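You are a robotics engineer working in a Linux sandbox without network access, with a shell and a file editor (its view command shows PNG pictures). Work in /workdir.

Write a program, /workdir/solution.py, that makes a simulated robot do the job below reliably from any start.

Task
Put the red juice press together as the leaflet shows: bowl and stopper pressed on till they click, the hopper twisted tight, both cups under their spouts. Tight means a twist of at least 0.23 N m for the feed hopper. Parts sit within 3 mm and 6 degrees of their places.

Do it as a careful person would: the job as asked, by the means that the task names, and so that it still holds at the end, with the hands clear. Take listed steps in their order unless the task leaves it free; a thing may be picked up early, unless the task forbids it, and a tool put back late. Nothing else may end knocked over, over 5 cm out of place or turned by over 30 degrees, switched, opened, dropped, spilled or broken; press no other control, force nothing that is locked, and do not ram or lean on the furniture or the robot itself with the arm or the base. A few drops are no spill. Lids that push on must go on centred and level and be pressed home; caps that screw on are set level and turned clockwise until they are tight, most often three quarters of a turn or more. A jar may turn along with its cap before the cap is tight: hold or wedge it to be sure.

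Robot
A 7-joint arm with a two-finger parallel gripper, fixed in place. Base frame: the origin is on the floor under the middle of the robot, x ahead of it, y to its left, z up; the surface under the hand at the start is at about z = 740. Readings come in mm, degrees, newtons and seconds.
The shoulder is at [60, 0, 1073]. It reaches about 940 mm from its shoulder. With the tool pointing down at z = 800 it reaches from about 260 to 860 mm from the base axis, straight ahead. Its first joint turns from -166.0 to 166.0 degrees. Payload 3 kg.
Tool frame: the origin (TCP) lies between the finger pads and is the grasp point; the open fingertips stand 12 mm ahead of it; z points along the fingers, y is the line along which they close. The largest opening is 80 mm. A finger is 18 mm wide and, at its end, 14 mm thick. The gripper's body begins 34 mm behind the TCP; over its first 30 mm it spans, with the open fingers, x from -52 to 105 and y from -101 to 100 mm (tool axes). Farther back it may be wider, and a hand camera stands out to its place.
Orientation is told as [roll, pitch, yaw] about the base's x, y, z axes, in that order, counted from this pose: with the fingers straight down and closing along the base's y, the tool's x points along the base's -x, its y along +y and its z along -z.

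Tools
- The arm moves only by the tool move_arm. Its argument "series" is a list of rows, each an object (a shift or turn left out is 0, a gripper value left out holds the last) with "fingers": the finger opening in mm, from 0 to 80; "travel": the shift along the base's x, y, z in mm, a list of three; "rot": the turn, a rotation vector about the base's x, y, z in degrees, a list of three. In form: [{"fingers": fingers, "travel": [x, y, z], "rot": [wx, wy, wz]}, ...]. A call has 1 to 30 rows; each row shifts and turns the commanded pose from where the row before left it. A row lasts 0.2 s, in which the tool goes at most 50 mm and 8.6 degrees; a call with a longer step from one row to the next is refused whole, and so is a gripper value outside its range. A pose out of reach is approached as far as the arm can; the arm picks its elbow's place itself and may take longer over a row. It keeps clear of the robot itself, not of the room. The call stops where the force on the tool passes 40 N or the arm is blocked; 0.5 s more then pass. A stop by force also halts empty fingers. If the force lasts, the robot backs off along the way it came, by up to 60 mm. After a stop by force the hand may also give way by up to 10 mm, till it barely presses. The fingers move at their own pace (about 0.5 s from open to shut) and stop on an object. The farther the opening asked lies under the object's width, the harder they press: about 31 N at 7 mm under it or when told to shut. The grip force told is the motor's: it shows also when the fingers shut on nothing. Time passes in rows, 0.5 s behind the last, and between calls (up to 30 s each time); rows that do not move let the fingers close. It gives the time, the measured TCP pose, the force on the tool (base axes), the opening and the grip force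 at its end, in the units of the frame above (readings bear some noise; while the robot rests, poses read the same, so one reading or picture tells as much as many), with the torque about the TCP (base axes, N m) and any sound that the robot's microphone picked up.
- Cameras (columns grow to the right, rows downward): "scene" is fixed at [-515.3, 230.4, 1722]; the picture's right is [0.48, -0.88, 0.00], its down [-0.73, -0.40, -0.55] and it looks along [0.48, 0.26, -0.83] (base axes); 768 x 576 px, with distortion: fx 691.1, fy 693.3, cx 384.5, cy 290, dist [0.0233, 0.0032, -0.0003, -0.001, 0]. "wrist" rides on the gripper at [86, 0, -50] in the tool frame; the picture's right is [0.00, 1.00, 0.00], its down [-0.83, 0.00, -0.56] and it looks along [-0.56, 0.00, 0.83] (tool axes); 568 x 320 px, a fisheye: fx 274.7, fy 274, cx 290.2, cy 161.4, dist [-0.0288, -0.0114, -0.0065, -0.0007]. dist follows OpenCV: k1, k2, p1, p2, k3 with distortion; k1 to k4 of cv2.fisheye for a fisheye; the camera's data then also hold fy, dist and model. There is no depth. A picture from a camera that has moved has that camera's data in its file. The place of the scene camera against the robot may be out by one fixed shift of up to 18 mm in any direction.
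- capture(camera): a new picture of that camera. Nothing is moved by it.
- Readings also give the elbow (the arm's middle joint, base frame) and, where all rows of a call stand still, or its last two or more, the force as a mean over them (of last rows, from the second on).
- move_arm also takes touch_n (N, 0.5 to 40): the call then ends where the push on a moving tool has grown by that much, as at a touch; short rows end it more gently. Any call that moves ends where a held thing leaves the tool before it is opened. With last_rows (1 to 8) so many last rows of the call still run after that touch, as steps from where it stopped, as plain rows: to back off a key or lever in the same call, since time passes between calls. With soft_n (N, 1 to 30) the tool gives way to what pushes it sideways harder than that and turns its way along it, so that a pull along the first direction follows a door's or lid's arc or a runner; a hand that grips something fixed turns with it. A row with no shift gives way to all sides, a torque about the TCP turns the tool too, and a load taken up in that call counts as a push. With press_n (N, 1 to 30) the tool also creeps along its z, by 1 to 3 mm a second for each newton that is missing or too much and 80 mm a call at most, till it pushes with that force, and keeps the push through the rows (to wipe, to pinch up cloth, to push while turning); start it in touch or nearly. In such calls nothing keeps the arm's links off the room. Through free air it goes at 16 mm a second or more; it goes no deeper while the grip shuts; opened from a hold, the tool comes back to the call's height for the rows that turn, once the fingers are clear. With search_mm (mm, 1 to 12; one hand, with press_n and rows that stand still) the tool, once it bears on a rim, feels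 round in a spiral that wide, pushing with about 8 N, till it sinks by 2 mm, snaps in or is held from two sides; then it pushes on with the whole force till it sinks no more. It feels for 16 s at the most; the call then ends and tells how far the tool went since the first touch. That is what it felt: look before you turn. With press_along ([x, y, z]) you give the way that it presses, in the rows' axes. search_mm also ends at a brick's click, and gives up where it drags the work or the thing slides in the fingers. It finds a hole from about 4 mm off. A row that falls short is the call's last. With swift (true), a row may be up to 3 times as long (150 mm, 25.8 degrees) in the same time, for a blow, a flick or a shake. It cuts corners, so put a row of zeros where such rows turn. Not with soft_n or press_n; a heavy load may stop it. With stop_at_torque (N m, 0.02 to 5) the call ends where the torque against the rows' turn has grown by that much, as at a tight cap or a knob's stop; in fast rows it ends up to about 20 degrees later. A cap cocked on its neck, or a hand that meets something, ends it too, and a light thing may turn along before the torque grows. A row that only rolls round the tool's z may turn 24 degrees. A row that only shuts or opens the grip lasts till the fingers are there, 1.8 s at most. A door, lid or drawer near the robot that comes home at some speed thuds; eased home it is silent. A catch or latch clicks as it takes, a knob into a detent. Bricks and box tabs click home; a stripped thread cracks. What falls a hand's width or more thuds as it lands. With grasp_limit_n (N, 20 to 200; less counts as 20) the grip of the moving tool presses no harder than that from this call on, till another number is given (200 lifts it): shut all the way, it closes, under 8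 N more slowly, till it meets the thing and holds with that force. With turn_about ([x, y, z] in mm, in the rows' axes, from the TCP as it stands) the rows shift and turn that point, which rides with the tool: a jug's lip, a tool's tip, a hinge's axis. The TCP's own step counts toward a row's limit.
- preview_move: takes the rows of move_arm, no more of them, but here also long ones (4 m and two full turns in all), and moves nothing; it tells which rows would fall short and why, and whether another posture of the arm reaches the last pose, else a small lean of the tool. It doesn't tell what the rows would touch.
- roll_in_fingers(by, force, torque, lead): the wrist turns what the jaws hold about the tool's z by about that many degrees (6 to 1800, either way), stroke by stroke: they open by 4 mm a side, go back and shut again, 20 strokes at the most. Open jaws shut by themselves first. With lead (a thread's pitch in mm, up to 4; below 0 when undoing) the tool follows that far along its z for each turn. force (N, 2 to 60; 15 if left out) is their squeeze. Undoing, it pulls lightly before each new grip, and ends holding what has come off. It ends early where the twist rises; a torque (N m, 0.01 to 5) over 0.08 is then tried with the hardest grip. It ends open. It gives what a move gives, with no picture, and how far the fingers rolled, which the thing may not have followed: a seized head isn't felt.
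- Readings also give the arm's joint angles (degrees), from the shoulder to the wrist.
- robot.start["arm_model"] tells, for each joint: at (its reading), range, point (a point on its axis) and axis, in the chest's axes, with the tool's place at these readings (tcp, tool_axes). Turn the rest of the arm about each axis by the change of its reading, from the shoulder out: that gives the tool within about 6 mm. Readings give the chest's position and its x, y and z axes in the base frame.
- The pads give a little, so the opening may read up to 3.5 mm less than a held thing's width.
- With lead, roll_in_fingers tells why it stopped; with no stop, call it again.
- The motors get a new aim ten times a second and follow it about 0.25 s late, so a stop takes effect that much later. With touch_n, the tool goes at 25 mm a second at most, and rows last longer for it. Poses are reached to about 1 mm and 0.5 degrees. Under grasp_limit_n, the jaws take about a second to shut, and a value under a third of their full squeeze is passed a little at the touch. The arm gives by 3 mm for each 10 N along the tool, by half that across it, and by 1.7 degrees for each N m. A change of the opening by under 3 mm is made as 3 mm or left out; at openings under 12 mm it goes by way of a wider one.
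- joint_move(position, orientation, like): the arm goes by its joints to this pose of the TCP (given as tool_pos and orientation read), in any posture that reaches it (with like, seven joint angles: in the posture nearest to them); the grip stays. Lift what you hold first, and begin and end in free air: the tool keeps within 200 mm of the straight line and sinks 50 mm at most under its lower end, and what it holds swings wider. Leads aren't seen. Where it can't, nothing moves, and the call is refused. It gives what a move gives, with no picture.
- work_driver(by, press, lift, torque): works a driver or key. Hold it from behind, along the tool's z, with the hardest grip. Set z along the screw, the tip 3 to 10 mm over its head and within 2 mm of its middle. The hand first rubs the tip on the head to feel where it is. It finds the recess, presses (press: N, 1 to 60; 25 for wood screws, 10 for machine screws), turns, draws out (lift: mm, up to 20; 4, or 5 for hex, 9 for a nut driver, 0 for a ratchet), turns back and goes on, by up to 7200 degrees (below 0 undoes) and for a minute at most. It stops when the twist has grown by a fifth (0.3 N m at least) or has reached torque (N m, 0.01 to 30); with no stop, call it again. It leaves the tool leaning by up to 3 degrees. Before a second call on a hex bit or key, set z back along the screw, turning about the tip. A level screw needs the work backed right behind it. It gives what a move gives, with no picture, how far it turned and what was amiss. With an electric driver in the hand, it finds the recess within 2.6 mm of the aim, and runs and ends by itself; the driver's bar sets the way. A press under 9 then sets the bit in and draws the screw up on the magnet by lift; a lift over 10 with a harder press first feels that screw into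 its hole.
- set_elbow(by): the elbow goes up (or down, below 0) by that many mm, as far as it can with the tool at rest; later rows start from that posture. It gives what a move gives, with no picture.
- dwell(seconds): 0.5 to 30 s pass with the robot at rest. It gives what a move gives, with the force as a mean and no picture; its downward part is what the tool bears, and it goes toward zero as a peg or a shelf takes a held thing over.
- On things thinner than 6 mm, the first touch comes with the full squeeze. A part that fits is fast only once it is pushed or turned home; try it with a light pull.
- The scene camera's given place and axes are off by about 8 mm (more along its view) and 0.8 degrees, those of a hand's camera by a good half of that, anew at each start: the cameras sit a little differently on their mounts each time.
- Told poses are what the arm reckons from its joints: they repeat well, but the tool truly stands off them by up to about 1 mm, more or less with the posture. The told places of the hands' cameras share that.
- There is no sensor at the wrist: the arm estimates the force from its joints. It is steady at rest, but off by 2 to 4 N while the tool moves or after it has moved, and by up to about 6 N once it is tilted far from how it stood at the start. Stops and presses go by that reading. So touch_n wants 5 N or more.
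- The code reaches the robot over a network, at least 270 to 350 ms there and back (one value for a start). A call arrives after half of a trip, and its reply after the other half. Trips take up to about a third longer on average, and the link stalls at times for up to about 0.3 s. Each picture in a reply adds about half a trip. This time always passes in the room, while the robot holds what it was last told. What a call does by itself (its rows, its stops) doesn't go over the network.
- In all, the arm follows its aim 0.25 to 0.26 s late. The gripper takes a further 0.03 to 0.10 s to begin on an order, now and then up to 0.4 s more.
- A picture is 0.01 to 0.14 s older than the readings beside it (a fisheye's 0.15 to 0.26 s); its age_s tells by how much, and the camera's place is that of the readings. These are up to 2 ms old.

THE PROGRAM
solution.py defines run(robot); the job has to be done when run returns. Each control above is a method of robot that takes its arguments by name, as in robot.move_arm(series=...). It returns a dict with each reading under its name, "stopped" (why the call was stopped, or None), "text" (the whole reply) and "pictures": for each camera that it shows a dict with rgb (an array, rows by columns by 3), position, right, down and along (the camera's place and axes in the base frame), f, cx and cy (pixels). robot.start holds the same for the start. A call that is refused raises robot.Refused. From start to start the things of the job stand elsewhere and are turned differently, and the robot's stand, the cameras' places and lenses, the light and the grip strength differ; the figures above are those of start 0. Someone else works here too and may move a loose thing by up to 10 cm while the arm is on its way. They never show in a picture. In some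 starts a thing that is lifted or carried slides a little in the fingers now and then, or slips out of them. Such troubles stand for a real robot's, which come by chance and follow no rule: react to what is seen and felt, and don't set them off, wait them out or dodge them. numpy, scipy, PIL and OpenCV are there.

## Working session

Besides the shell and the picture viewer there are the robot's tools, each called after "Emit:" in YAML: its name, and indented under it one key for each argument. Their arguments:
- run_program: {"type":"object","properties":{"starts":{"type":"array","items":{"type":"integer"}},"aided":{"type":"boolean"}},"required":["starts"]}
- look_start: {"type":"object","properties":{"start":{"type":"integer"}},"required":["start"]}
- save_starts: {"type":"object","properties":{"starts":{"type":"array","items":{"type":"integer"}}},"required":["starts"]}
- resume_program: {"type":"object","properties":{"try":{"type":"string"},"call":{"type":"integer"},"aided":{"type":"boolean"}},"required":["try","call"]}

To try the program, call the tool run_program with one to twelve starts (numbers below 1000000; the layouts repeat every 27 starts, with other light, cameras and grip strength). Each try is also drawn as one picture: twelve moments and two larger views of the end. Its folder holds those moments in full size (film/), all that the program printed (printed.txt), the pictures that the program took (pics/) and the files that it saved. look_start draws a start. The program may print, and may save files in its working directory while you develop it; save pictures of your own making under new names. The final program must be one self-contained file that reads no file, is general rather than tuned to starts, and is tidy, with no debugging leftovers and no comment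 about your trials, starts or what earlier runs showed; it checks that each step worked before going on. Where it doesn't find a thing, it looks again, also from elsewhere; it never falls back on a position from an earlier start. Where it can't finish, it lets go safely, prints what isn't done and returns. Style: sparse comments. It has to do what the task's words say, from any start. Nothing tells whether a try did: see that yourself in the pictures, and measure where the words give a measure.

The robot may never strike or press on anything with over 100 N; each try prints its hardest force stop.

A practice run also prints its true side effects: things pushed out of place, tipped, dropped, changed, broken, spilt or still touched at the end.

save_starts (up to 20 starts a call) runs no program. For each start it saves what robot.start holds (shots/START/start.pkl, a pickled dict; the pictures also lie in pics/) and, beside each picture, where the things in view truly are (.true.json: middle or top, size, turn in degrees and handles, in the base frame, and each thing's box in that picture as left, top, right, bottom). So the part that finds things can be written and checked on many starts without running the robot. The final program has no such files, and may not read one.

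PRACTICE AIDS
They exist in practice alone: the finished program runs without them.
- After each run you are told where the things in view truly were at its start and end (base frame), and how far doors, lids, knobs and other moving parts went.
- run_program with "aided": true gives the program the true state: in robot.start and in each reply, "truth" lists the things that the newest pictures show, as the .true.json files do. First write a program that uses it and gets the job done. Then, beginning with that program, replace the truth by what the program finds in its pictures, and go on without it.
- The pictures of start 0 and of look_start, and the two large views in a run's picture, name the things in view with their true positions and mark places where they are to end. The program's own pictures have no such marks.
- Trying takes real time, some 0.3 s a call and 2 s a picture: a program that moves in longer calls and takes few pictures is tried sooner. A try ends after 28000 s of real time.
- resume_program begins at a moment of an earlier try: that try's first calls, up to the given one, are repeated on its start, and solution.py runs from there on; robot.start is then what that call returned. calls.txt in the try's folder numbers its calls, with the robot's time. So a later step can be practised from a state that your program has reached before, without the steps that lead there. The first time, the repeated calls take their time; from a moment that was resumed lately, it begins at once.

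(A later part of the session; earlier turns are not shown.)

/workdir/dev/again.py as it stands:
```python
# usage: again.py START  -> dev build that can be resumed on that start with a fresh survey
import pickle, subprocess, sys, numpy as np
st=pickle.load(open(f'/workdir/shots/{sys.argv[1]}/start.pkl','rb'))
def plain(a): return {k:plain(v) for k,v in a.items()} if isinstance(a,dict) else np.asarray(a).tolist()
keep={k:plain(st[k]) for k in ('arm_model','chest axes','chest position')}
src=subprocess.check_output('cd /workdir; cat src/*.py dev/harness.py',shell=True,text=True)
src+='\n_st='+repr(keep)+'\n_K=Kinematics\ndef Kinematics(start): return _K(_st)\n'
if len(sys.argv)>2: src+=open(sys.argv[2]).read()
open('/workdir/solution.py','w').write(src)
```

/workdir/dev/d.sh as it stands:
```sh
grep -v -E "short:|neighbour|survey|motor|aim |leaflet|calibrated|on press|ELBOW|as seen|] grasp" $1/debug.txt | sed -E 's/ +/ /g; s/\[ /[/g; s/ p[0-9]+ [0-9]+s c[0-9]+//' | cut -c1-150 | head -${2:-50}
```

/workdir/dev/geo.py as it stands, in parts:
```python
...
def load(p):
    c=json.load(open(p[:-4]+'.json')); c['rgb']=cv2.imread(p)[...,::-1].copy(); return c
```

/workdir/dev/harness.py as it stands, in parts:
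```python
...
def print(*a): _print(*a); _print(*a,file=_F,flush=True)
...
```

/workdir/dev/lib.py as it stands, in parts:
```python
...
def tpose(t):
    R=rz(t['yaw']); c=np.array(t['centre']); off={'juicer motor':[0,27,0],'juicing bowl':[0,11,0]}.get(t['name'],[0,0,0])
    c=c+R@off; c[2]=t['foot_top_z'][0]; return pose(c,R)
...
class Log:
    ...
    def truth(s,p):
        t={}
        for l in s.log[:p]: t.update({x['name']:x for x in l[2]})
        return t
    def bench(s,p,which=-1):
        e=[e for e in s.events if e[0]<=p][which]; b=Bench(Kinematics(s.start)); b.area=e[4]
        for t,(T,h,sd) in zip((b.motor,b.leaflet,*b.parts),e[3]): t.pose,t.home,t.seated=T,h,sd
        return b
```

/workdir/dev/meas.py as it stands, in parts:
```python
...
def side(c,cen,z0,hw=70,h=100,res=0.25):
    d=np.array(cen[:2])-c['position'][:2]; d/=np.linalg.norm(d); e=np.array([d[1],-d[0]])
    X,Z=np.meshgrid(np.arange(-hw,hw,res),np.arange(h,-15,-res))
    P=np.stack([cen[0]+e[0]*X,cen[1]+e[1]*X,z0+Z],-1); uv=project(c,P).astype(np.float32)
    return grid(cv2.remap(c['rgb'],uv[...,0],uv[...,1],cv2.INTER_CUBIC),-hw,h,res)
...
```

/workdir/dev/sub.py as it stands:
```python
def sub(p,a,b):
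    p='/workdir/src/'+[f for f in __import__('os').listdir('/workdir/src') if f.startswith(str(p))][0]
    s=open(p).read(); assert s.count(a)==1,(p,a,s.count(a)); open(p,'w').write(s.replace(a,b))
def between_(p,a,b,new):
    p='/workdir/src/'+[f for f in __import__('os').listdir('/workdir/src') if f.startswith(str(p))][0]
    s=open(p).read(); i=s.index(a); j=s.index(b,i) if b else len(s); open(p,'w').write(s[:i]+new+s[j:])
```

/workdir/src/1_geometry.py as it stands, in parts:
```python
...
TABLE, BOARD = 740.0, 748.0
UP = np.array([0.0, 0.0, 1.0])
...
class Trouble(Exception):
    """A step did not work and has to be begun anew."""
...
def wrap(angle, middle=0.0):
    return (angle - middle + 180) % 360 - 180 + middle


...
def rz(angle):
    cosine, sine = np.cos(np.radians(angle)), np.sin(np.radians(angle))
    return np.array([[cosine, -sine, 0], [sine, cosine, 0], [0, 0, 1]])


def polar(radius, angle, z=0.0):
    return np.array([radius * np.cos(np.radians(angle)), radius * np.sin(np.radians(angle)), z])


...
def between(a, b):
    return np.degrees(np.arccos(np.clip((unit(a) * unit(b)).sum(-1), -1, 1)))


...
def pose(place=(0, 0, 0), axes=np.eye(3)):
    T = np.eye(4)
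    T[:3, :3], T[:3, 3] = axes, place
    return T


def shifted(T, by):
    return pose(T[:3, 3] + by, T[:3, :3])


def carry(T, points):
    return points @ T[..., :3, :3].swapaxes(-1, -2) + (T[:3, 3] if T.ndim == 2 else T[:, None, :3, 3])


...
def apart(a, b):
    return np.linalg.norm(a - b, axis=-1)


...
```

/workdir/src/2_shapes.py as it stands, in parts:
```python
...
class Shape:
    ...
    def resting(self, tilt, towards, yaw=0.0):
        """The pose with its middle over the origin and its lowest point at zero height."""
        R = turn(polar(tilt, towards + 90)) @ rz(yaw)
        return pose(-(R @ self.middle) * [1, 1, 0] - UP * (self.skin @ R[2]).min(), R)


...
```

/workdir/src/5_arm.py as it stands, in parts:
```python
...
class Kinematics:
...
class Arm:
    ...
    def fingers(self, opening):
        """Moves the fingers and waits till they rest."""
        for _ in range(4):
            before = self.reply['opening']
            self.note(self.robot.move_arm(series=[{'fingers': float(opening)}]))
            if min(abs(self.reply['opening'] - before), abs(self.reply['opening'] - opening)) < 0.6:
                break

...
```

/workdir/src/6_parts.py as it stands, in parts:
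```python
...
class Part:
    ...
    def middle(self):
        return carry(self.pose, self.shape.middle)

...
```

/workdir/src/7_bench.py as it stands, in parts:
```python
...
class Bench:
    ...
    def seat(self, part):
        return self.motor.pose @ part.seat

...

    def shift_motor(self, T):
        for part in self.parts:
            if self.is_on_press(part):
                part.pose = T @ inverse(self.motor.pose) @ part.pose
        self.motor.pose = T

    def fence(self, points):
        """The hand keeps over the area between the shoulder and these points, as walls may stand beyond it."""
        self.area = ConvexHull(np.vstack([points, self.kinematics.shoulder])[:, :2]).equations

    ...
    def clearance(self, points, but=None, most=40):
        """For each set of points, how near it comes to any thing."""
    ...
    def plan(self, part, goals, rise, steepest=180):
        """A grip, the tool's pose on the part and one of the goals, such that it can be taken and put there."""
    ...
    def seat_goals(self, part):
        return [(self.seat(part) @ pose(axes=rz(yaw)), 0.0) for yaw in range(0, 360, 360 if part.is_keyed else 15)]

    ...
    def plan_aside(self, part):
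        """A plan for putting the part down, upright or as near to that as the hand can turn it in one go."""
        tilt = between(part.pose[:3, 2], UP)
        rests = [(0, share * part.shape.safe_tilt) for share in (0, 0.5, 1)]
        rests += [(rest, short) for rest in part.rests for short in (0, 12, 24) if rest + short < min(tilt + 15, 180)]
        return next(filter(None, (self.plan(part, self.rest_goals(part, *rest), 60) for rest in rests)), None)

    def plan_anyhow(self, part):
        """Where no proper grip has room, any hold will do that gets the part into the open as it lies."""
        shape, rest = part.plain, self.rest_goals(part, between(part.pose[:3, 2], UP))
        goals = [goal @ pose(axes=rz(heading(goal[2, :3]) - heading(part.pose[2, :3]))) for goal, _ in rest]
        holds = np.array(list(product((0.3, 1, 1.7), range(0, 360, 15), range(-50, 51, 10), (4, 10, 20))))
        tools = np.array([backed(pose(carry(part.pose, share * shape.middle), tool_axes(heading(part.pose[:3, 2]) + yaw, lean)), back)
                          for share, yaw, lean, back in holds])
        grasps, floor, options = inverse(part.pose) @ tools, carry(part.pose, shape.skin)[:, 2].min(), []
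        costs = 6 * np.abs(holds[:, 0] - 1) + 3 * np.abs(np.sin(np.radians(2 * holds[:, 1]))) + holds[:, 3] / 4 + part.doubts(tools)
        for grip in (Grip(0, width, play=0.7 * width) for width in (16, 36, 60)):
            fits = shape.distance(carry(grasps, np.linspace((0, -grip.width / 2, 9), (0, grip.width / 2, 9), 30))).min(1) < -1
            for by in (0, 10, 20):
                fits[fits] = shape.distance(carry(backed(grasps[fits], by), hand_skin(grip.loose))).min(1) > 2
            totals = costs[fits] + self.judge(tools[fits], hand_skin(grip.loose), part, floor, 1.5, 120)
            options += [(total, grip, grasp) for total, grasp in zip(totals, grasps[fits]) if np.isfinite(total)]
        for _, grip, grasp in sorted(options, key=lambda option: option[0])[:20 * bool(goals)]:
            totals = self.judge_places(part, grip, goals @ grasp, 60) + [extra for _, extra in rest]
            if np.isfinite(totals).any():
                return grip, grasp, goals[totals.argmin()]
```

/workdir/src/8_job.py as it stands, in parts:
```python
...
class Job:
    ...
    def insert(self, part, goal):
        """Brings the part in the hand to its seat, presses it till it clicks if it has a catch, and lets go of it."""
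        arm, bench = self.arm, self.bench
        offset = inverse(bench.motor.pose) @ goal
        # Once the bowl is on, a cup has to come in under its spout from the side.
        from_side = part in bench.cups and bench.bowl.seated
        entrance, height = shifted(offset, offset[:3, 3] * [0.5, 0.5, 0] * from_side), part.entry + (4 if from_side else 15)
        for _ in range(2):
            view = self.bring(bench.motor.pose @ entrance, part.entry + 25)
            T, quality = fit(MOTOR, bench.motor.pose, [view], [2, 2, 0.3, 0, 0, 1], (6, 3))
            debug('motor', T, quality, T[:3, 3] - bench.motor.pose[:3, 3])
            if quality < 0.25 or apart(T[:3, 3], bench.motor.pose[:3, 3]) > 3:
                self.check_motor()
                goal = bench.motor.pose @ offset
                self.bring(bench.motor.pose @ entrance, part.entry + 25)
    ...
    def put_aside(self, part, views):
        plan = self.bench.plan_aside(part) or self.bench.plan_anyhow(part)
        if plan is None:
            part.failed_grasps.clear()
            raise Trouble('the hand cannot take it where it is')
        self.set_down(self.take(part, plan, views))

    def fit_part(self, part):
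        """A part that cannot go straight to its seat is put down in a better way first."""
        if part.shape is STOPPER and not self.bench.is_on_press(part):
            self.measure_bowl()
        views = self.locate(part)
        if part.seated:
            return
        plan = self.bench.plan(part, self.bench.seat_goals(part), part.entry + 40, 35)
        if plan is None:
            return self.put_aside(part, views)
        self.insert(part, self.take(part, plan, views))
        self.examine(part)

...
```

```bash
cd /workdir && sh dev/d.sh runs/096_start0 110 | tail -100; echo; sh dev/d.sh runs/096_start1 60 | tail -50
```

```text
 [87] verify bowl <[64.6 515.1 837. ] [-0.3 0.1 0.4] err[-0.2 0.3 -0.9] tilt 0/0 yaw -0.6> 0.22 True
 [96] locate juice cup <[-142.7 318.2 747.3] [-0. 0. 0.] err[0.3 0.2 -0.7] tilt 0/0> 0.31
 [96] plan 49 0.00 10.00 <[-142.7 318.2 796.3] [106.7 -9.6 -2.9]> <[-250.2 550.1 797. ] [60. -8.7 5. ]>
 joint_move [8.2, 33.8, 124.2, 125.2, -22.0, 84.9, 36.7]
 [108] before grasp juice cup <[-143.1 317.6 747.2] [-0. 0. 0.] err[-0.1 -0.4 -0.8] tilt 0/0> 0.62 0.25 [-0.36 -0.59 -0.1 ]
 [112] gripped 55.40 [0.8 2.8 0.7]
 SLIDE juice cup 116 [-2. 0.8 20.4] tilt 3 z 878.0
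 [120] inspect juice cup <[-252.7 549.8 756.8] [-1.7 1.5 -47. ] err[-0.4 -0.6 -0.2] tilt 2/3> 0.14 0.49 [-2.46 -0.82 -20.97]
 [122] lowered 0.29 [1.1 2.7 1.5] True
 [136] locate juice cup <[-250.6 550.9 747. ] [-0. 0. -0.] err[0.4 -0.1 -1. ] tilt 0/0> 0.41
 [136] plan 49 0.00 0.00 <[-250.6 550.9 796. ] [112.9 -0. 0. ]> <[-250.2 550.1 797. ] [30. 0. -0.]>
 [142] before grasp juice cup <[-251.2 551. 746.8] [-0. 0. -0.] err[-0.2 -0. -1.2] tilt 0/0> 0.49 0.30 [-0.58 0.11 -0.16]
 [146] gripped 55.80 [0.9 1.5 1.4]
 [153] inspect juice cup <[-250.6 551.4 777.5] [0.2 0.1 -83.1] err[0.3 0.3 -1.5] tilt 0/0> 0.33 0.35 [0.57 0.7 -0.45]
 [155] lowered -1.65 [0.4 1.1 2.9] True
 [168] locate juice cup <[-250.6 549.5 747. ] [0. 0. -0.] err[0.4 -0.5 -1. ] tilt 0/0> 0.40
 [168] plan 49 0.00 0.00 <[-250.6 549.5 796. ] [75.4 0. 0. ]> <[-250.2 550.1 797. ] [30. 0. -0.]>
 [174] before grasp juice cup <[-251.1 549.7 746.8] [0. 0. -0.] err[-0.1 -0.3 -1.2] tilt 0/0> 0.51 0.29 [-0.49 0.17 -0.2 ]
 [178] gripped 55.80 [-0.5 1.3 1.2]
 [185] inspect juice cup <[-249.5 550.9 765.5] [1.1 0.3 -45.3] err[-0.6 0.2 -1.5] tilt 1/1> 0.14 0.37 [-0.09 0.97 -11.44]
 [187] lowered -1.35 [1. 1.1 2.1] True
 [199] locate juice cup <[-250.1 549.6 747.1] [0. 0. -0.] err[-0.1 -0.4 -0.9] tilt 0/0> 0.41
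 [199] plan 49 0.00 0.00 <[-250.1 549.6 796.1] [144. 0. 0.]> <[-250.2 550.1 797. ] [30. 0. -0.]>
 [205] before grasp juice cup <[-250. 549.5 747. ] [0. 0. -0.] err[-0. -0.5 -1. ] tilt 0/0> 0.57 0.33 [0.02 -0.14 -0.16]
 [209] gripped 55.80 [-0.6 0.6 0.9]
 [216] inspect juice cup <[-249.7 548.9 776.8] [0.1 -0.2 -114.3] err[0.2 -0. -1.2] tilt 0/0> 0.33 0.35 [-0.28 -0.01 0.72]
 [218] lowered -1.26 [-0.1 0.8 3. ] True
 [230] locate juice cup <[-249.8 550.5 747. ] [-0. 0. -0.] err[0.2 0.5 -1. ] tilt 0/0> 0.39
 [230] plan 49 0.00 0.00 <[-249.8 550.5 796. ] [34.9 -0. 0. ]> <[-250.2 550.1 797. ] [30. 0. -0.]>
 [237] before grasp juice cup <[-250.1 550.8 746.8] [-0. 0. -0.] err[-0.1 0.8 -1.2] tilt 0/0> 0.52 0.30 [-0.29 0.35 -0.23]
 [241] gripped 55.80 [-0.1 -0.5 2.5]
 [248] inspect juice cup <[-250.1 550.3 777.3] [-0.2 0.2 -5. ] err[1.1 0.4 -1.7] tilt 0/0> 0.34 0.35 [-0.28 -0.02 0.67]
 [250] lowered -1.24 [0.6 0.4 1.1] True
 [263] locate juice cup <[-250.5 550.1 747.1] [0. 0. 0.] err[0.5 0.1 -0.9] tilt 0/0> 0.42
 [263] plan 49 0.00 0.00 <[-250.5 550.1 796.1] [39.9 0. 0. ]> <[-250.2 550.1 797. ] [30. 0. -0.]>
 [270] before grasp juice cup <[-250.7 550.1 746.6] [-0. 0. 0.] err[0.3 0.1 -1.4] tilt 0/0> 0.53 0.30 [-0.22 0.04 -0.53]
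 [274] gripped 54.70 [0.7 1.5 0.5]
 [281] inspect juice cup <[-250.2 550.8 777.5] [0.1 0.4 -10. ] err[0.1 0.7 -1.5] tilt 0/1> 0.32 0.34 [0.25 0.47 -0. ]
 [283] lowered -1.45 [0.1 -0.2 1.3] True
 [295] locate juice cup <[-251.1 549.9 747. ] [-0. 0. 0.] err[-0.1 -0.1 -1. ] tilt 0/0> 0.41
 [295] plan 49 0.00 0.00 <[-251.1 549.9 796. ] [-134.9 -0. 0. ]> <[-250.2 550.1 797. ] [30. 0. -0.]>
 [300] before grasp juice cup <[-250.7 550. 747.2] [0. 0. 0.] err[0.3 -0. -0.8] tilt 0/0> 0.60 0.32 [0.34 0.07 0.2 ]
 [304] gripped 55.40 [0. 0.5 1.2]
 [312] inspect juice cup <[-250.3 550. 778.2] [-0.3 -0. 164.7] err[-0.4 0. -1.8] tilt 0/0> 0.33 0.35 [1.18 1.19 -1.63]
 [314] lowered -1.26 [-0.1 0.9 2. ] True
 [327] locate juice cup <[-249.8 550.1 746.9] [0. 0. -0.] err[0.2 0.1 -1.1] tilt 0/0> 0.39
 [327] plan 49 0.00 0.00 <[-249.8 550.1 795.9] [-131.8 0. 0. ]> <[-250.2 550.1 797. ] [30. 0. -0.]>
 [332] before grasp juice cup <[-249.6 550.3 747.2] [0. 0. -0.] err[0.4 0.3 -0.8] tilt 0/0> 0.60 0.31 [0.19 0.23 0.26]
 [336] gripped 55.80 [-0.7 0.8 3.3]
 [344] inspect juice cup <[-249.3 549.7 778.6] [0.1 0.1 161.8] err[0.7 -0.3 -1.4] tilt 0/0> 0.30 0.33 [1.39 1.41 -2.05]
 [346] lowered -0.85 [0.4 0.8 1.3] True
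 [358] locate juice cup <[-250.4 550. 746.9] [0. 0. 0.] err[0.6 -0. -1.1] tilt 0/0> 0.42
 [358] plan 49 0.00 0.00 <[-250.4 550. 795.9] [88.6 0. 0. ]> <[-250.2 550.1 797. ] [30. 0. -0.]>
 [364] before grasp juice cup <[-250.7 550.1 746.9] [0. 0. 0.] err[0.3 0.1 -1.1] tilt 0/0> 0.51 0.28 [-0.25 0.12 0.03]
 [368] gripped 55.10 [0.1 0.8 0.1]
 [375] inspect juice cup <[-249.9 551.2 778. ] [-0.3 -0.1 -58.7] err[0.1 0.4 -2. ] tilt 0/0> 0.33 0.35 [-0.05 0.34 0.25]
 [377] lowered -1.86 [0.9 1.3 1.2] True
 [391] locate juice cup <[-249.8 551.2 747. ] [0. 0. -0.] err[0.2 0.2 -1. ] tilt 0/0> 0.42
 [391] plan 49 0.00 0.00 <[-249.8 551.2 796. ] [-121.8 0. 0. ]> <[-250.2 550.1 797. ] [30. 0. -0.]>
 [396] before grasp juice cup <[-249.3 551.6 747.2] [-0. 0. -0.] err[0.7 0.6 -0.8] tilt 0/0> 0.60 0.32 [0.55 0.45 0.16]
 [400] gripped 55.80 [0.4 1.1 0.6]
 [408] inspect juice cup <[-249.4 551.1 778.4] [-0. 0.2 151.8] err[0.7 0.2 -1.6] tilt 0/0> 0.31 0.34 [1.22 1.26 -1.66]
 [410] lowered -1.06 [0.7 0.2 2.3] True
 [423] locate juice cup <[-249.4 550.1 747. ] [-0. 0. -0.] err[0.6 0.1 -1. ] tilt 0/0> 0.39
 [423] plan 49 0.00 0.00 <[-249.4 550.1 796. ] [148.7 -0. 0. ]> <[-250.2 550.1 797. ] [30. 0. -0.]>
 [429] before grasp juice cup <[-249.4 550. 747. ] [-0. 0. -0.] err[0.6 0. -1. ] tilt 0/0> 0.56 0.31 [-0.04 -0.11 0.01]
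 [433] gripped 55.80 [-0.3 2.8 0.6]
 [440] inspect juice cup <[-249.1 549.6 778.6] [-0. -0.3 -119. ] err[-0.2 -0.3 -1.4] tilt 0/0> 0.32 0.33 [0.27 0.4 -0.11]
 [442] lowered -1.17 [0.8 0.4 1.8] True
 [455] locate juice cup <[-248.8 549.6 747.1] [-0. -0. -0.] err[0.2 -0.4 -0.9] tilt 0/0> 0.43
 [455] plan 49 0.00 0.00 <[-248.8 549.6 796.1] [95. -0. -0.]> <[-250.2 550.1 797. ] [30. 0. -0.]>
 [461] before grasp juice cup <[-249.2 549.6 746.9] [-0. -0. -0.] err[-0.2 -0.4 -1.1] tilt 0/0> 0.50 0.29 [-0.31 -0.04 -0.19]
 [465] gripped 55.80 [0.2 2. 1.3]
 [472] inspect juice cup <[-250.4 549.4 778.7] [0.1 -0.1 -65.1] err[0.6 0.4 -1.3] tilt 0/0> 0.32 0.35 [1.06 1.13 -1.39]
 [474] lowered -1.25 [0.8 1.5 1.8] True
 [487] locate juice cup <[-250.2 549.7 747.1] [0. 0. -0.] err[-0.2 -0.3 -0.9] tilt 0/0> 0.42
 [487] plan 49 0.00 0.00 <[-250.2 549.7 796.1] [145.5 0. 0. ]> <[-250.2 550.1 797. ] [30. 0. -0.]>
 [493] before grasp juice cup <[-250.3 549.4 747. ] [-0. 0. -0.] err[-0.3 -0.6 -1. ] tilt 0/0> 0.55 0.31 [-0.04 -0.33 -0.07]
 [497] gripped 55.40 [-1.5 1.1 0.9]
 SLIDE juice cup 502 [0.5 -1.1 118.8] tilt 1 z 784.0
 HEARD thud 502
 STOP stopped in row 20: the held thing left the tool; the commanded pose is now the measured on 502
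juice cup: it slipped out of the fingers
 [517] search juice cup <[-249.1 549. 747.1] [0. 0. 0.] err[-0.1 -0. -0.9] tilt 0/0> 0.38
 [526] locate juice cup <[-249.5 549. 747. ] [0. 0. 0.] err[-0.5 -0. -1. ] tilt 0/0> 0.40
 [526] plan 49 0.00 0.00 <[-249.5 549. 796. ] [103.9 0. 0. ]> <[-250.2 550.1 797. ] [30. 0. -0.]>
 [531] before grasp juice cup <[-249.5 548.8 746.9] [-0. 0. 0.] err[-0.5 -0.2 -1.1] tilt 0/0> 0.49 0.30 [-0.03 -0.23 -0.07]
 [535] gripped 55.10 [-0.1 1.1 2. ]
 [542] inspect juice cup <[-249.2 550.6 778.5] [-0.1 0.2 -73.7] err[-0.1 -0.4 -1.5] tilt 0/0> 0.30 0.33 [1.27 1.26 -1.83]
 [544] lowered -1.46 [-0.1 0.6 1.7] True
 [558] locate juice cup <[-249.7 550.8 746.9] [0. 0. -0.] err[0.3 -0.2 -1.1] tilt 0/0> 0.42
 [558] plan 49 0.00 0.00 <[-249.7 550.8 795.9] [132.1 0. 0. ]> <[-250.2 550.1 797. ] [30. 0. -0.]>
 [564] before grasp juice cup <[-249.9 550.5 746.9] [0. 0. -0.] err[0.1 -0.5 -1.1] tilt 0/0> 0.55 0.31 [-0.18 -0.3 0. ]
 [568] gripped 55.80 [0.3 1.3 0.9]
 SLIDE juice cup 572 [0.3 -0.6 13.5] tilt 1 z 885.0
 SLIDE juice cup 574 [-22.2 60.5 81.5] tilt 88 z 775.0
 HEARD thud 574
 STOP stopped in row 7: the held thing left the tool; the commanded pose is now the measured one 574
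juice cup: it slipped out of the fingers
Not done: juice cup, wiper cage, strainer, auger, hopper, pusher, stopper, pulp cup

 [68] inspect bowl <[433.7 443. 892.1] [0.2 0.3 135. ] err[-0.3 -0.1 0. ] tilt 0/0 yaw -0.0> 0.32 0.33 [-0.05 -0.19 -0.32]
 [71] lowered 1.20 [-1. 0.9 0.9] True
 HEARD snap 75
 [75] pressed 917.80 [-3.8 -3.4 22.7] True -5.05 578.46
 [76] inserted bowl <[434.4 443.1 837.7] [0.2 -0.6 135.4] err[-0.9 -0.4 -0.3] tilt 0/0 yaw -0.6> -0.40
 [87] verify bowl <[434.4 442.9 838.3] [0.1 -0.1 135.6] err[-0.9 -0.3 0.3] tilt 0/0 yaw -0.4> 0.14 True
 [97] locate juice cup <[83.9 488.2 747.7] [-0. 0. -0.] err[-0.1 -0.8 -0.3] tilt 0/0> 0.31
 [97] plan 57 0.00 20.00 <[83.9 488.2 804.7] [176.1 1.3 20. ]> <[540. 453.5 809. ] [-179.5 -0.2 20. ]>
 [102] before grasp juice cup <[84.5 488.2 748. ] [-0. 0. -0.] err[0.5 -0.8 -0. ] tilt 0/0> 0.55 0.30 [0.59 -0.04 0.27]
 [106] gripped 55.60 [0.5 0.9 -0.4]
 SLIDE juice cup 110 [7.9 0.6 25.4] tilt 4 z 912.0
 SLIDE juice cup 111 [-22.3 -154.5 211.9] tilt 94 z 771.0
 HEARD thud 111
 STOP stopped in row 19: the held thing left the tool; the commanded pose is now the measured on 111
juice cup: it slipped out of the fingers
 [125] search juice cup <[389.3 707.8 764.3] [66.5 57.7 1.4] err[0.3 -0. -1.5] tilt 88/88> 0.19
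 [135] locate juice cup <[389.6 707. 764.5] [66.3 57.3 1.2] err[0.5 -0.9 -1. ] tilt 88/88> 0.16
 [135] plan 0 0.00 120.97 <[381.5 699.9 777.8] [176.6 -3. -49.9]> <[225. 488.6 787.2] [45. -35.4 35.4]>
 [140] before grasp juice cup <[389.1 707.8 764.4] [66.3 57.3 1.2] err[-0. -0.1 -1.1] tilt 88/88> 0.32 0.19 [-0.53 0.74 -0.17]
 [143] gripped 0.00 [-2.8 0.8 0. ]
juice cup: the grasp did not take
 [155] locate juice cup <[418. 713.7 763.4] [68.9 52.8 -3.7] err[-0.3 -0.6 -1.6] tilt 87/88> 0.17
juice cup: the hand cannot take it where it is
 [165] locate juice cup <[418.2 713.6 763.5] [69.1 53.2 -3.5] err[0. -0.7 -1.7] tilt 87/88> 0.17
juice cup: the hand cannot take it where it is
 [175] locate juice cup <[416.6 712.8 764.2] [69. 53.6 -3.2] err[-1.4 -1.4 -1.1] tilt 87/88> 0.16
juice cup: the hand cannot take it where it is
 [185] locate juice cup <[417.8 713.4 764.1] [69.2 53. -3.8] err[-0.5 -1. -1.1] tilt 87/88> 0.16
juice cup: the hand cannot take it where it is
 [196] locate juice cup <[417.6 713.2 764.5] [69.2 53.5 -3.4] err[-0.5 -1.1 -0.9] tilt 87/88> 0.17
juice cup: the hand cannot take it where it is
 [206] locate juice cup <[418.2 713.7 763.3] [68.9 52.9 -3.6] err[-0. -0.7 -1.7] tilt 87/88> 0.17
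juice cup: the hand cannot take it where it is
 [217] locate juice cup <[417.7 713. 764.6] [69.4 53.6 -3.4] err[-0.4 -1.3 -0.9] tilt 88/88> 0.17
juice cup: the hand cannot take it where it is
 [227] locate juice cup <[417.7 713.2 764.5] [69.5 53.5 -3.6] err[-0.5 -1.1 -1. ] tilt 88/88> 0.17
juice cup: the hand cannot take it where it is
 [237] locate juice cup <[418.3 713.6 763.4] [69. 53. -3.7] err[0. -0.7 -1.7] tilt 87/88> 0.17
juice cup: the hand cannot take it where it is
 [248] locate juice cup <[417.8 712.9 764.6] [69.3 53.5 -3.4] err[-0.3 -1.3 -0.8] tilt 88/88> 0.17
juice cup: the hand cannot take it where it is
 [258] locate juice cup <[418. 713.5 763.5] [69. 53. -3.6] err[-0.2 -0.8 -1.6] tilt 87/88> 0.17
juice cup: the hand cannot take it where it is
 [268] locate juice cup <[417.9 713.2 764.4] [69.4 53.3 -3.7] err[-0.4 -1.2 -1. ] tilt 87/88> 0.17
juice cup: the hand cannot take it where it is
 [279] locate juice cup <[417.2 712.5 764.9] [69.3 53.8 -3.2] err[-0.8 -1.7 -0.7] tilt 88/88> 0.16
juice cup: the hand cannot take it where it is
 [289] locate juice cup <[417.8 713.3 763.8] [69.2 53.3 -3.5] err[-0.3 -1. -1.5] tilt 87/88> 0.17
juice cup: the hand cannot take it where it is
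Not done: juice cup, wiper cage, strainer, auger, hopper, pusher, stopper, pulp cup
```

View /workdir/runs/096_start1/film.png

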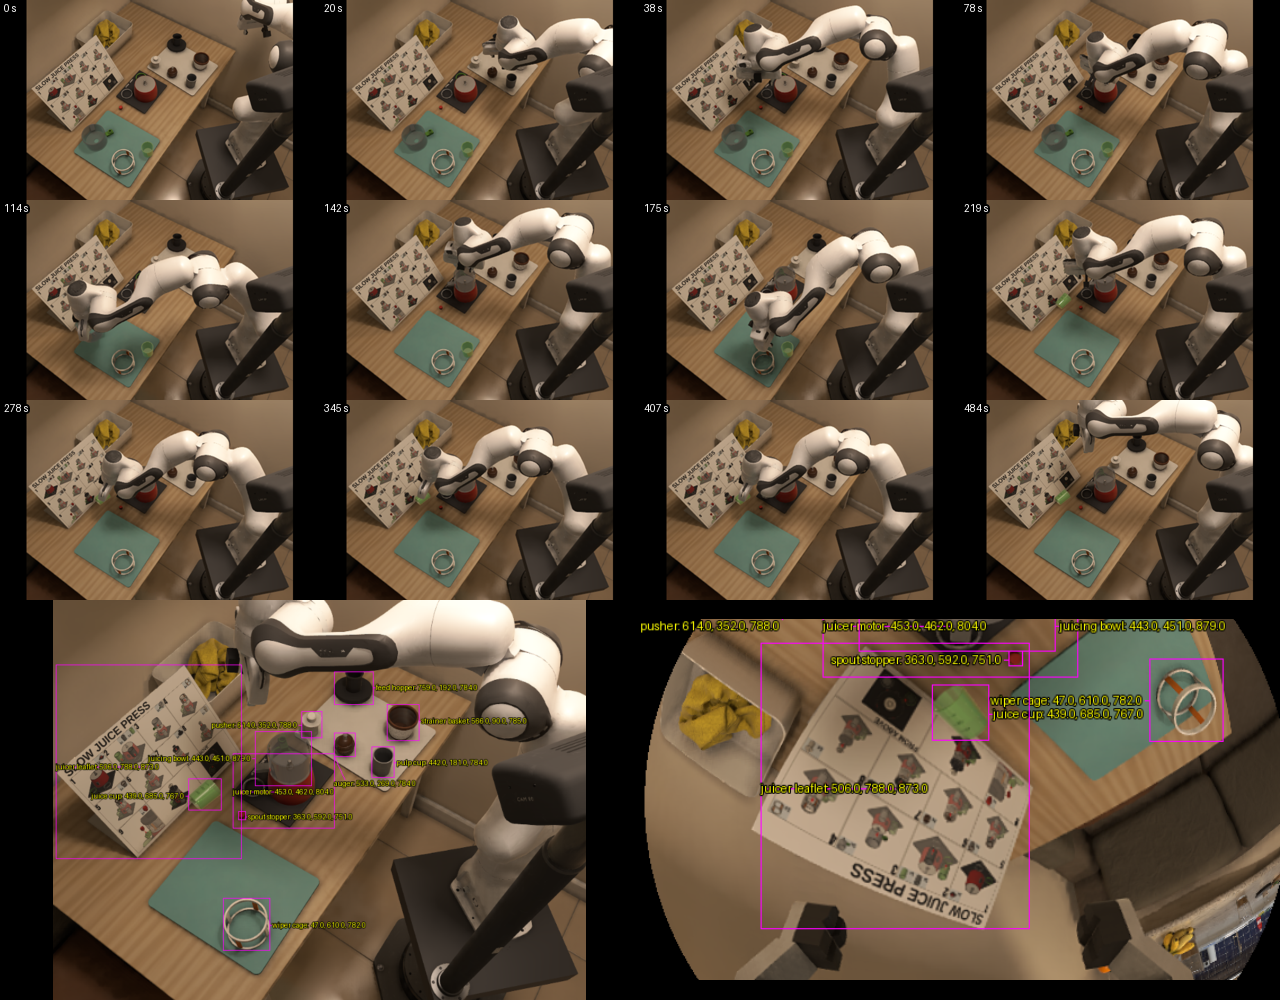

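View /workdir/runs/096_start0/film.png

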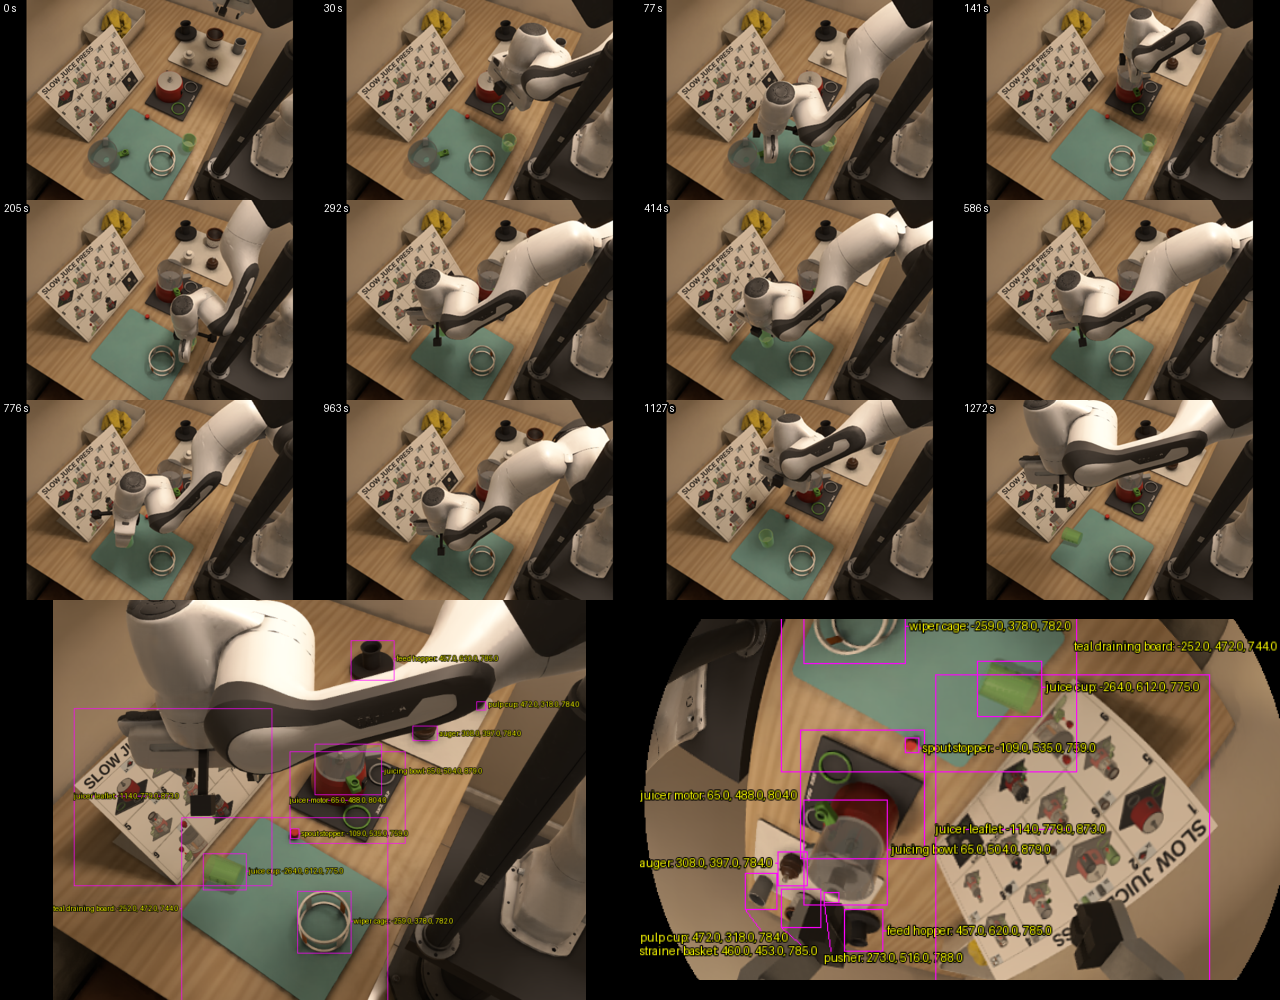

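```bash
cd /workdir && cat > dev/t46.py <<'E'
exec(open('/workdir/dev/lib.py').read())
import json
from multiprocessing import Pool
OWN={'juice cup':'juice cup','pulp cup':'pulp cup','bowl':'juicing bowl','wiper cage':'wiper cage','strainer':'strainer basket','auger':'auger','hopper':'feed hopper','pusher':'pusher','stopper':'spout stopper'}
def world(s,which):
    st=pickle.load(open(f'shots/{s}/start.pkl','rb')); t={}
    for f in glob.glob(f'shots/{s}/pics/*.true.json'):
        j=json.load(open(f)); t.update({x['name']:x for x in (j if isinstance(j,list) else j['things'])})
    b=Bench(Kinematics(st)); b.motor.pose=tpose(t['juicer motor'])
    if 'juicer leaflet' in t: b.leaflet.pose=pose([*t['juicer leaflet']['centre'][:2],TABLE],rz(t['juicer leaflet']['yaw']))
    for i,p in enumerate(b.parts):
        p.pose=tpose(t[OWN[p.name]]); p.home=p.middle
        if i<which: p.pose=b.seat(p); p.seated=True
    place=b.motor.pose[:3,3]; b.fence([p.home for p in b.parts]+[place+polar(110,a) for a in range(0,360,45)])
    return b
if __name__=='__main__':
  for s in range(27):
    try: b=world(s,4)
    except Exception as e: print(s,'err',e); continue
    row=[]
    for c in b.cups:
        c.pose=pose([*c.home[:2],BOARD]); 
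        for steep in (35,50):
            p=b.plan(c,b.seat_goals(c),c.entry+40,steep); row.append(None if p is None else (p[0].height,round(between(p[1][:3,2],-UP))))
        c.pose=b.seat(c)
    print(s,b.leaflet.pose is not None,row)
E
time python3 dev/t46.py; python3 - <<'E'
exec(open('/workdir/dev/lib.py').read())
L=Log('096_start1'); print(L.bench(10**6).leaflet.pose, L.truth(10**6)['juicer leaflet'])
E
```

```text
0 False [None, (64, 40), (64, 15), (64, 15)]
1 False [(57, 20), (57, 20), (64, 15), (64, 15)]
2 False [None, None, (64, 15), (64, 15)]
3 False [(57, 20), (57, 20), (64, 15), (64, 15)]
4 False [(57, 20), (57, 20), (64, 15), (64, 15)]
5 False [(57, 20), (57, 20), (64, 25), (64, 25)]
6 False [(57, 20), (57, 20), (64, 15), (64, 15)]
7 False [(57, 20), (57, 20), (57, 25), (57, 25)]
8 False [(57, 20), (57, 20), (64, 15), (64, 15)]
9 False [(57, 20), (57, 20), (64, 15), (64, 15)]
10 False [(57, 20), (57, 20), (64, 15), (64, 15)]
11 False [(64, 25), (64, 25), (64, 15), (64, 15)]
12 False [(57, 20), (57, 20), (64, 15), (64, 15)]
13 False [(57, 20), (57, 20), (64, 15), (64, 15)]
14 False [None, (57, 40), (64, 15), (64, 15)]
15 False [(57, 20), (57, 20), (64, 25), (64, 25)]
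16 False [(57, 20), (57, 20), (64, 15), (64, 15)]
17 False [(57, 25), (57, 25), (64, 15), (64, 15)]
18 False [(64, 25), (64, 25), (64, 15), (64, 15)]
19 False [(57, 20), (57, 20), (64, 15), (64, 15)]
20 False [(57, 20), (57, 20), (64, 15), (64, 15)]
21 False [(57, 20), (57, 20), (64, 15), (64, 15)]
22 False [(57, 20), (57, 20), (64, 15), (64, 15)]
23 False [(57, 20), (57, 20), (64, 15), (64, 15)]
24 False [(57, 20), (57, 20), (64, 15), (64, 15)]
25 False [(57, 20), (57, 20), (64, 15), (64, 15)]
26 False [(57, 25), (57, 25), (64, 15), (64, 15)]
[[  0.7    0.71   0.   488.27]
 [ -0.71   0.7   -0.   774.19]
 [ -0.    -0.     1.   742.1 ]
 [  0.     0.     0.     1.  ]] {'name': 'juicer leaflet', 'centre': [506.0, 788.0, 873.0], 'size': [420.0, 193.0, 265.0], 'yaw': -46.0, 'tilt': 0, 'foot_top_z': [740.0, 1005.0]}
real	2m43.564s
user	3m15.661s
sys	0m0.500s
```

```bash
cd /workdir && cat > dev/worlds.py <<'E'
exec(open('/workdir/dev/lib.py').read())
W={}
for f in sorted(glob.glob('/workdir/runs/*/log2.pkl'))[::-1]:
    run=f.split('/')[-2]; s=int(run.split('start')[1])%27
    if s in W or run.startswith('096'): continue
    try: L=Log(run)
    except Exception: continue
    ev=[e for e in L.events if e[1][0]=='locate']
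    if not ev or not [e for e in L.events if e[1][0]=='calibrated']: continue
    e=ev[0]
    if any(T is None for T,_,_ in e[3]) or any(sd for _,_,sd in e[3]): continue
    W[s]=({k:L.start[k] for k in ('arm_model','chest axes','chest position')},e[3],e[4])
print(sorted(W)); pickle.dump(W,open('/workdir/dev/worlds.pkl','wb'))
E
python3 dev/worlds.py
cat > dev/t47.py <<'E'
exec(open('/workdir/dev/lib.py').read())
from multiprocessing import Pool
W=pickle.load(open('/workdir/dev/worlds.pkl','rb')); which=int(sys.argv[1]); N=int(sys.argv[2])
def world(s,which):
    st,things,area=W[s]; b=Bench(Kinematics(st)); b.area=area
    for t,(T,h,sd) in zip((b.motor,b.leaflet,*b.parts),things): t.pose,t.home,t.seated=T,h,False
    for p in b.parts[:which]: p.pose=b.seat(p); p.seated=True
    return b
def one(s):
    b=world(s,which); part=b.parts[which]; rng=np.random.default_rng(s); out=[]
    gap=lambda T: b.clearance((carry(T,part.shape.skin)+UP*3)[None],part)[0]
    for _ in range(60):
        if len(out)>=N: break
        x=rng.uniform(-200,200); h=rng.choice([0,180])+rng.normal()*15
        T=b.leaflet.pose@shifted(part.shape.resting(part.rests[0],h),[x,-135,0])
        if gap(T)<1: continue
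        while gap(shifted(T,b.leaflet.pose[:3,1]))>0.3: T=shifted(T,b.leaflet.pose[:3,1])
        part.pose=T; t0=time.process_time()
        p=b.plan(part,b.seat_goals(part),part.entry+40,35); kind='seat'
        if p is None:
            p=b.plan_aside(part); kind='NONE' if p is None else 'up' if p[2][2,2]>0.8 else 'lying'
            if p is None:
                p=b.plan_anyhow(part)
                if p: kind=f'any w{p[0].width} y{between(p[1][:3,1]*np.sign(p[1][2,1]),UP):.0f} z{p[1][2,3]:.0f} r{np.hypot(*p[1][:2,3]):.0f}'
        out.append(f'{kind}'+(f'(d{apart(part.middle[:2],b.kinematics.shoulder[:2]):.0f} x{x:.0f} h{wrap(2*h)/2:.0f})' if kind=='NONE' else ''))
    return s,out
if __name__=='__main__':
    with Pool(2) as P:
        for s,o in P.imap(one,sorted(W)): print(s,o,flush=True)
E
time OMP_NUM_THREADS=1 python3 dev/t47.py 0 3
```

```text
[0, 1, 2, 3, 4, 5, 6, 7, 8, 9, 10, 11, 12, 13, 14, 15, 16, 17, 18, 19, 20, 21, 22, 23, 24, 25, 26]
0 ['any w60 y45 z71 r18', 'NONE(d650 x165 h14)', 'any w60 y60 z31 r19']
1 ['any w60 y45 z71 r18', 'NONE(d795 x-31 h9)', 'any w60 y45 z71 r18']
2 ['NONE(d969 x-95 h-6)', 'NONE(d985 x-163 h27)', 'NONE(d913 x91 h12)']
3 ['NONE(d1001 x-166 h6)', 'NONE(d833 x78 h-3)', 'NONE(d1026 x-199 h8)']
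4 ['NONE(d783 x177 h25)', 'NONE(d935 x-168 h-25)', 'NONE(d882 x-49 h2)']
5 ['NONE(d761 x122 h-4)', 'NONE(d868 x-86 h17)', 'NONE(d845 x-47 h-12)']
6 ['lying', 'NONE(d882 x-50 h-19)', 'any w60 y60 z28 r18']
7 ['NONE(d756 x50 h-4)', 'any w60 y60 z62 r4', 'NONE(d737 x119 h-9)']
8 ['NONE(d876 x115 h-35)', 'NONE(d916 x-44 h13)', 'NONE(d948 x-157 h21)']
9 ['any w60 y60 z8 r10', 'NONE(d861 x111 h17)', 'NONE(d861 x166 h4)']
10 ['any w60 y60 z64 r9', 'NONE(d981 x-140 h-4)', 'NONE(d977 x-146 h13)']
11 ['any w60 y60 z6 r19', 'up', 'NONE(d893 x-52 h10)']
12 ['NONE(d1000 x-100 h11)', 'NONE(d1010 x-128 h24)', 'NONE(d999 x-108 h-20)']
13 ['NONE(d846 x146 h14)', 'NONE(d846 x179 h0)', 'NONE(d846 x164 h9)']
14 ['NONE(d907 x132 h-24)', 'NONE(d919 x144 h-5)', 'NONE(d917 x19 h8)']
15 ['NONE(d833 x77 h-21)', 'NONE(d1010 x-182 h6)', 'NONE(d978 x-142 h12)']
16 ['any w60 y60 z65 r20', 'any w60 y60 z31 r19', 'NONE(d849 x-126 h2)']
17 ['any w60 y45 z71 r18', 'lying', 'any w60 y60 z3 r18']
18 ['NONE(d921 x-40 h10)', 'NONE(d989 x-167 h30)', 'NONE(d898 x-10 h43)']
19 ['NONE(d855 x-32 h6)', 'NONE(d937 x-176 h10)', 'NONE(d800 x87 h-8)']
20 ['NONE(d876 x-88 h21)', 'NONE(d828 x9 h6)', 'NONE(d933 x-171 h-14)']
21 ['any w60 y60 z64 r9', 'NONE(d921 x-164 h-1)', 'lying']
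22 ['NONE(d845 x61 h22)', 'any w60 y60 z28 r18', 'NONE(d989 x-179 h-11)']
23 ['NONE(d863 x-155 h6)', 'any w60 y75 z38 r10', 'NONE(d883 x-193 h-4)']
24 ['NONE(d941 x-68 h-17)', 'NONE(d925 x3 h-5)', 'NONE(d913 x28 h11)']
25 ['NONE(d892 x-136 h-8)', 'NONE(d868 x-53 h0)', 'NONE(d889 x-123 h-8)']
26 ['NONE(d875 x-3 h17)', 'any w60 y60 z28 r18', 'NONE(d870 x19 h-4)']
real	1m14.046s
user	2m17.222s
sys	0m5.540s
```

```bash
cd /workdir && python3 - <<'E'
exec(open('/workdir/dev/sub.py').read())
sub(7,"for width in (16, 36, 60)):","for width in (16, 36, 60, 72)):")
E
grep -n "FINGER\b\|PALM" src/1_geometry.py; time OMP_NUM_THREADS=1 python3 dev/t47.py 0 3
```

```text
19:FINGER = np.array([((-9, 0, -8), (9, 14, 12)), ((-10, 9, -20), (10, 20, -7)), ((-10.5, 10, -34), (10.5, 25, -20))], float)
20:PALM = np.array([((-21, -102, -45), (21, 102, -34)), ((-30, -104, -105), (30, 104, -45)), ((-52, -17, -105), (-30, 17, -45)),
0 ['any w72 y2 z36 r4', 'NONE(d650 x165 h14)', 'any w72 y2 z36 r4']
1 ['any w72 y2 z36 r4', 'any w72 y2 z36 r4', 'any w72 y2 z36 r4']
2 ['NONE(d969 x-95 h-6)', 'NONE(d985 x-163 h27)', 'NONE(d913 x91 h12)']
3 ['NONE(d1001 x-166 h6)', 'any w72 y2 z36 r4', 'NONE(d1026 x-199 h8)']
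4 ['any w72 y2 z36 r4', 'NONE(d935 x-168 h-25)', 'NONE(d882 x-49 h2)']
5 ['any w72 y2 z36 r4', 'NONE(d868 x-86 h17)', 'NONE(d845 x-47 h-12)']
6 ['lying', 'NONE(d882 x-50 h-19)', 'any w72 y2 z36 r4']
7 ['any w72 y2 z36 r4', 'any w72 y2 z36 r4', 'any w72 y2 z36 r4']
8 ['NONE(d876 x115 h-35)', 'NONE(d916 x-44 h13)', 'NONE(d948 x-157 h21)']
9 ['any w60 y60 z8 r10', 'NONE(d861 x111 h17)', 'NONE(d861 x166 h4)']
10 ['any w72 y2 z36 r4', 'NONE(d981 x-140 h-4)', 'NONE(d977 x-146 h13)']
11 ['any w72 y2 z36 r4', 'up', 'NONE(d893 x-52 h10)']
12 ['NONE(d1000 x-100 h11)', 'NONE(d1010 x-128 h24)', 'NONE(d999 x-108 h-20)']
13 ['NONE(d846 x146 h14)', 'NONE(d846 x179 h0)', 'NONE(d846 x164 h9)']
14 ['NONE(d907 x132 h-24)', 'NONE(d919 x144 h-5)', 'NONE(d917 x19 h8)']
15 ['NONE(d833 x77 h-21)', 'NONE(d1010 x-182 h6)', 'NONE(d978 x-142 h12)']
16 ['any w72 y2 z36 r4', 'any w60 y60 z31 r19', 'NONE(d849 x-126 h2)']
17 ['any w72 y2 z36 r4', 'lying', 'any w72 y2 z36 r4']
18 ['NONE(d921 x-40 h10)', 'NONE(d989 x-167 h30)', 'NONE(d898 x-10 h43)']
19 ['NONE(d855 x-32 h6)', 'NONE(d937 x-176 h10)', 'any w72 y2 z36 r4']
20 ['NONE(d876 x-88 h21)', 'any w72 y2 z36 r4', 'NONE(d933 x-171 h-14)']
21 ['any w72 y2 z36 r4', 'NONE(d921 x-164 h-1)', 'lying']
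22 ['NONE(d845 x61 h22)', 'any w72 y2 z36 r4', 'NONE(d989 x-179 h-11)']
23 ['NONE(d863 x-155 h6)', 'any w60 y75 z38 r10', 'NONE(d883 x-193 h-4)']
24 ['NONE(d941 x-68 h-17)', 'NONE(d925 x3 h-5)', 'NONE(d913 x28 h11)']
25 ['NONE(d892 x-136 h-8)', 'NONE(d868 x-53 h0)', 'NONE(d889 x-123 h-8)']
26 ['NONE(d875 x-3 h17)', 'any w60 y60 z28 r18', 'NONE(d870 x19 h-4)']
real	1m31.057s
user	2m46.183s
sys	0m8.506s
```

```bash
cd /workdir && python3 - <<'E'
exec(open('/workdir/dev/sub.py').read())
sub(8,"""        # Once the bowl is on, a cup has to come in under its spout from the side.
        from_side = part in bench.cups and bench.bowl.seated
""","""        from_side = bench.is_overhung(part)
""")
sub(7,"""    def shift_motor(self, T):""","""    def is_overhung(self, part):
        \"\"\"Once the bowl is on, a cup has to come in under its spout from the side.\"\"\"
        return part in self.cups and self.bowl.seated

    def shift_motor(self, T):""")
sub(8,"part.entry + 40, 35)\n        if plan is None:\n            return self.put_aside","part.entry + 40, 50 if self.bench.is_overhung(part) else 35)\n        if plan is None:\n            return self.put_aside")
sub(8,"""            raise Trouble('the hand cannot take it where it is')
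""","""            raise Trouble('the hand cannot take it where it is')
        if not part.is_keyed and part.pose[2, 2] > 0.99 and apart(plan[2][:3, 3], part.pose[:3, 3]) < 20:
            raise Trouble('the hand has no room at its seat')
""")
E
cat > dev/bowlon.py <<'E'
_sv=Job.survey
def _sv2(self):
    self.arm.fingers(80); _sv(self); b=self.bench.bowl; b.pose,b.seated,b.is_fast=self.bench.seat(b),True,True
    b.home=np.array([204.,729,789])
Job.survey=_sv2
E
python3 dev/again.py 1 dev/bowlon.py; sed -n 108,116p runs/096_start1/calls.txt
```

```text
108 189.3 s move_arm
109 189.8 s preview_move
110 191.9 s move_arm
111 196.7 s move_arm
112 198.2 s move_arm
113 201.1 s dwell
114 201.6 s preview_move
115 203.5 s move_arm
116 203.9 s capture
```

Emit:
resume_program:
  try: "096_start1"
  call: 155
  aided: true

```text
start 1: the program ran to its end; ended at 1102 s after 448 calls; force stops 0; side effects: none; picture: runs/097_start1/film.png
truly, at the start (base frame, mm): juicer motor middle [453.0, 462.0, 804.0], turned 135.0 degrees; juice cup middle [84.0, 489.0, 784.0], turned 140.0 degrees; pulp cup middle [442.0, 181.0, 784.0], turned -48.0 degrees; wiper cage middle [47.0, 610.0, 782.0], turned 60.0 degrees; strainer basket middle [566.0, 90.0, 785.0], turned -142.0 degrees; auger middle [533.0, 269.0, 784.0], turned 160.0 degrees; pusher middle [614.0, 352.0, 788.0], turned 162.0 degrees; juicing bowl middle [204.0, 729.0, 789.0], turned 61.0 degrees; feed hopper middle [759.0, 192.0, 784.0], turned 99.0 degrees; spout stopper middle [363.0, 592.0, 751.0], turned -51.0 degrees
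truly, at the end (base frame, mm): juicer motor middle [453.0, 462.0, 804.0], turned 135.0 degrees; juice cup middle [541.0, 453.0, 788.0], turned 49.0 degrees; pulp cup middle [443.0, 550.0, 788.0], turned 0.0 degrees; pusher middle [435.0, 443.0, 968.0], turned -140.0 degrees; juicing bowl middle [443.0, 451.0, 879.0], turned 136.0 degrees; feed hopper middle [434.0, 443.0, 949.0], turned -96.0 degrees; spout stopper middle [514.0, 451.0, 868.0], turned 147.0 degrees
The juice press is assembled.
```

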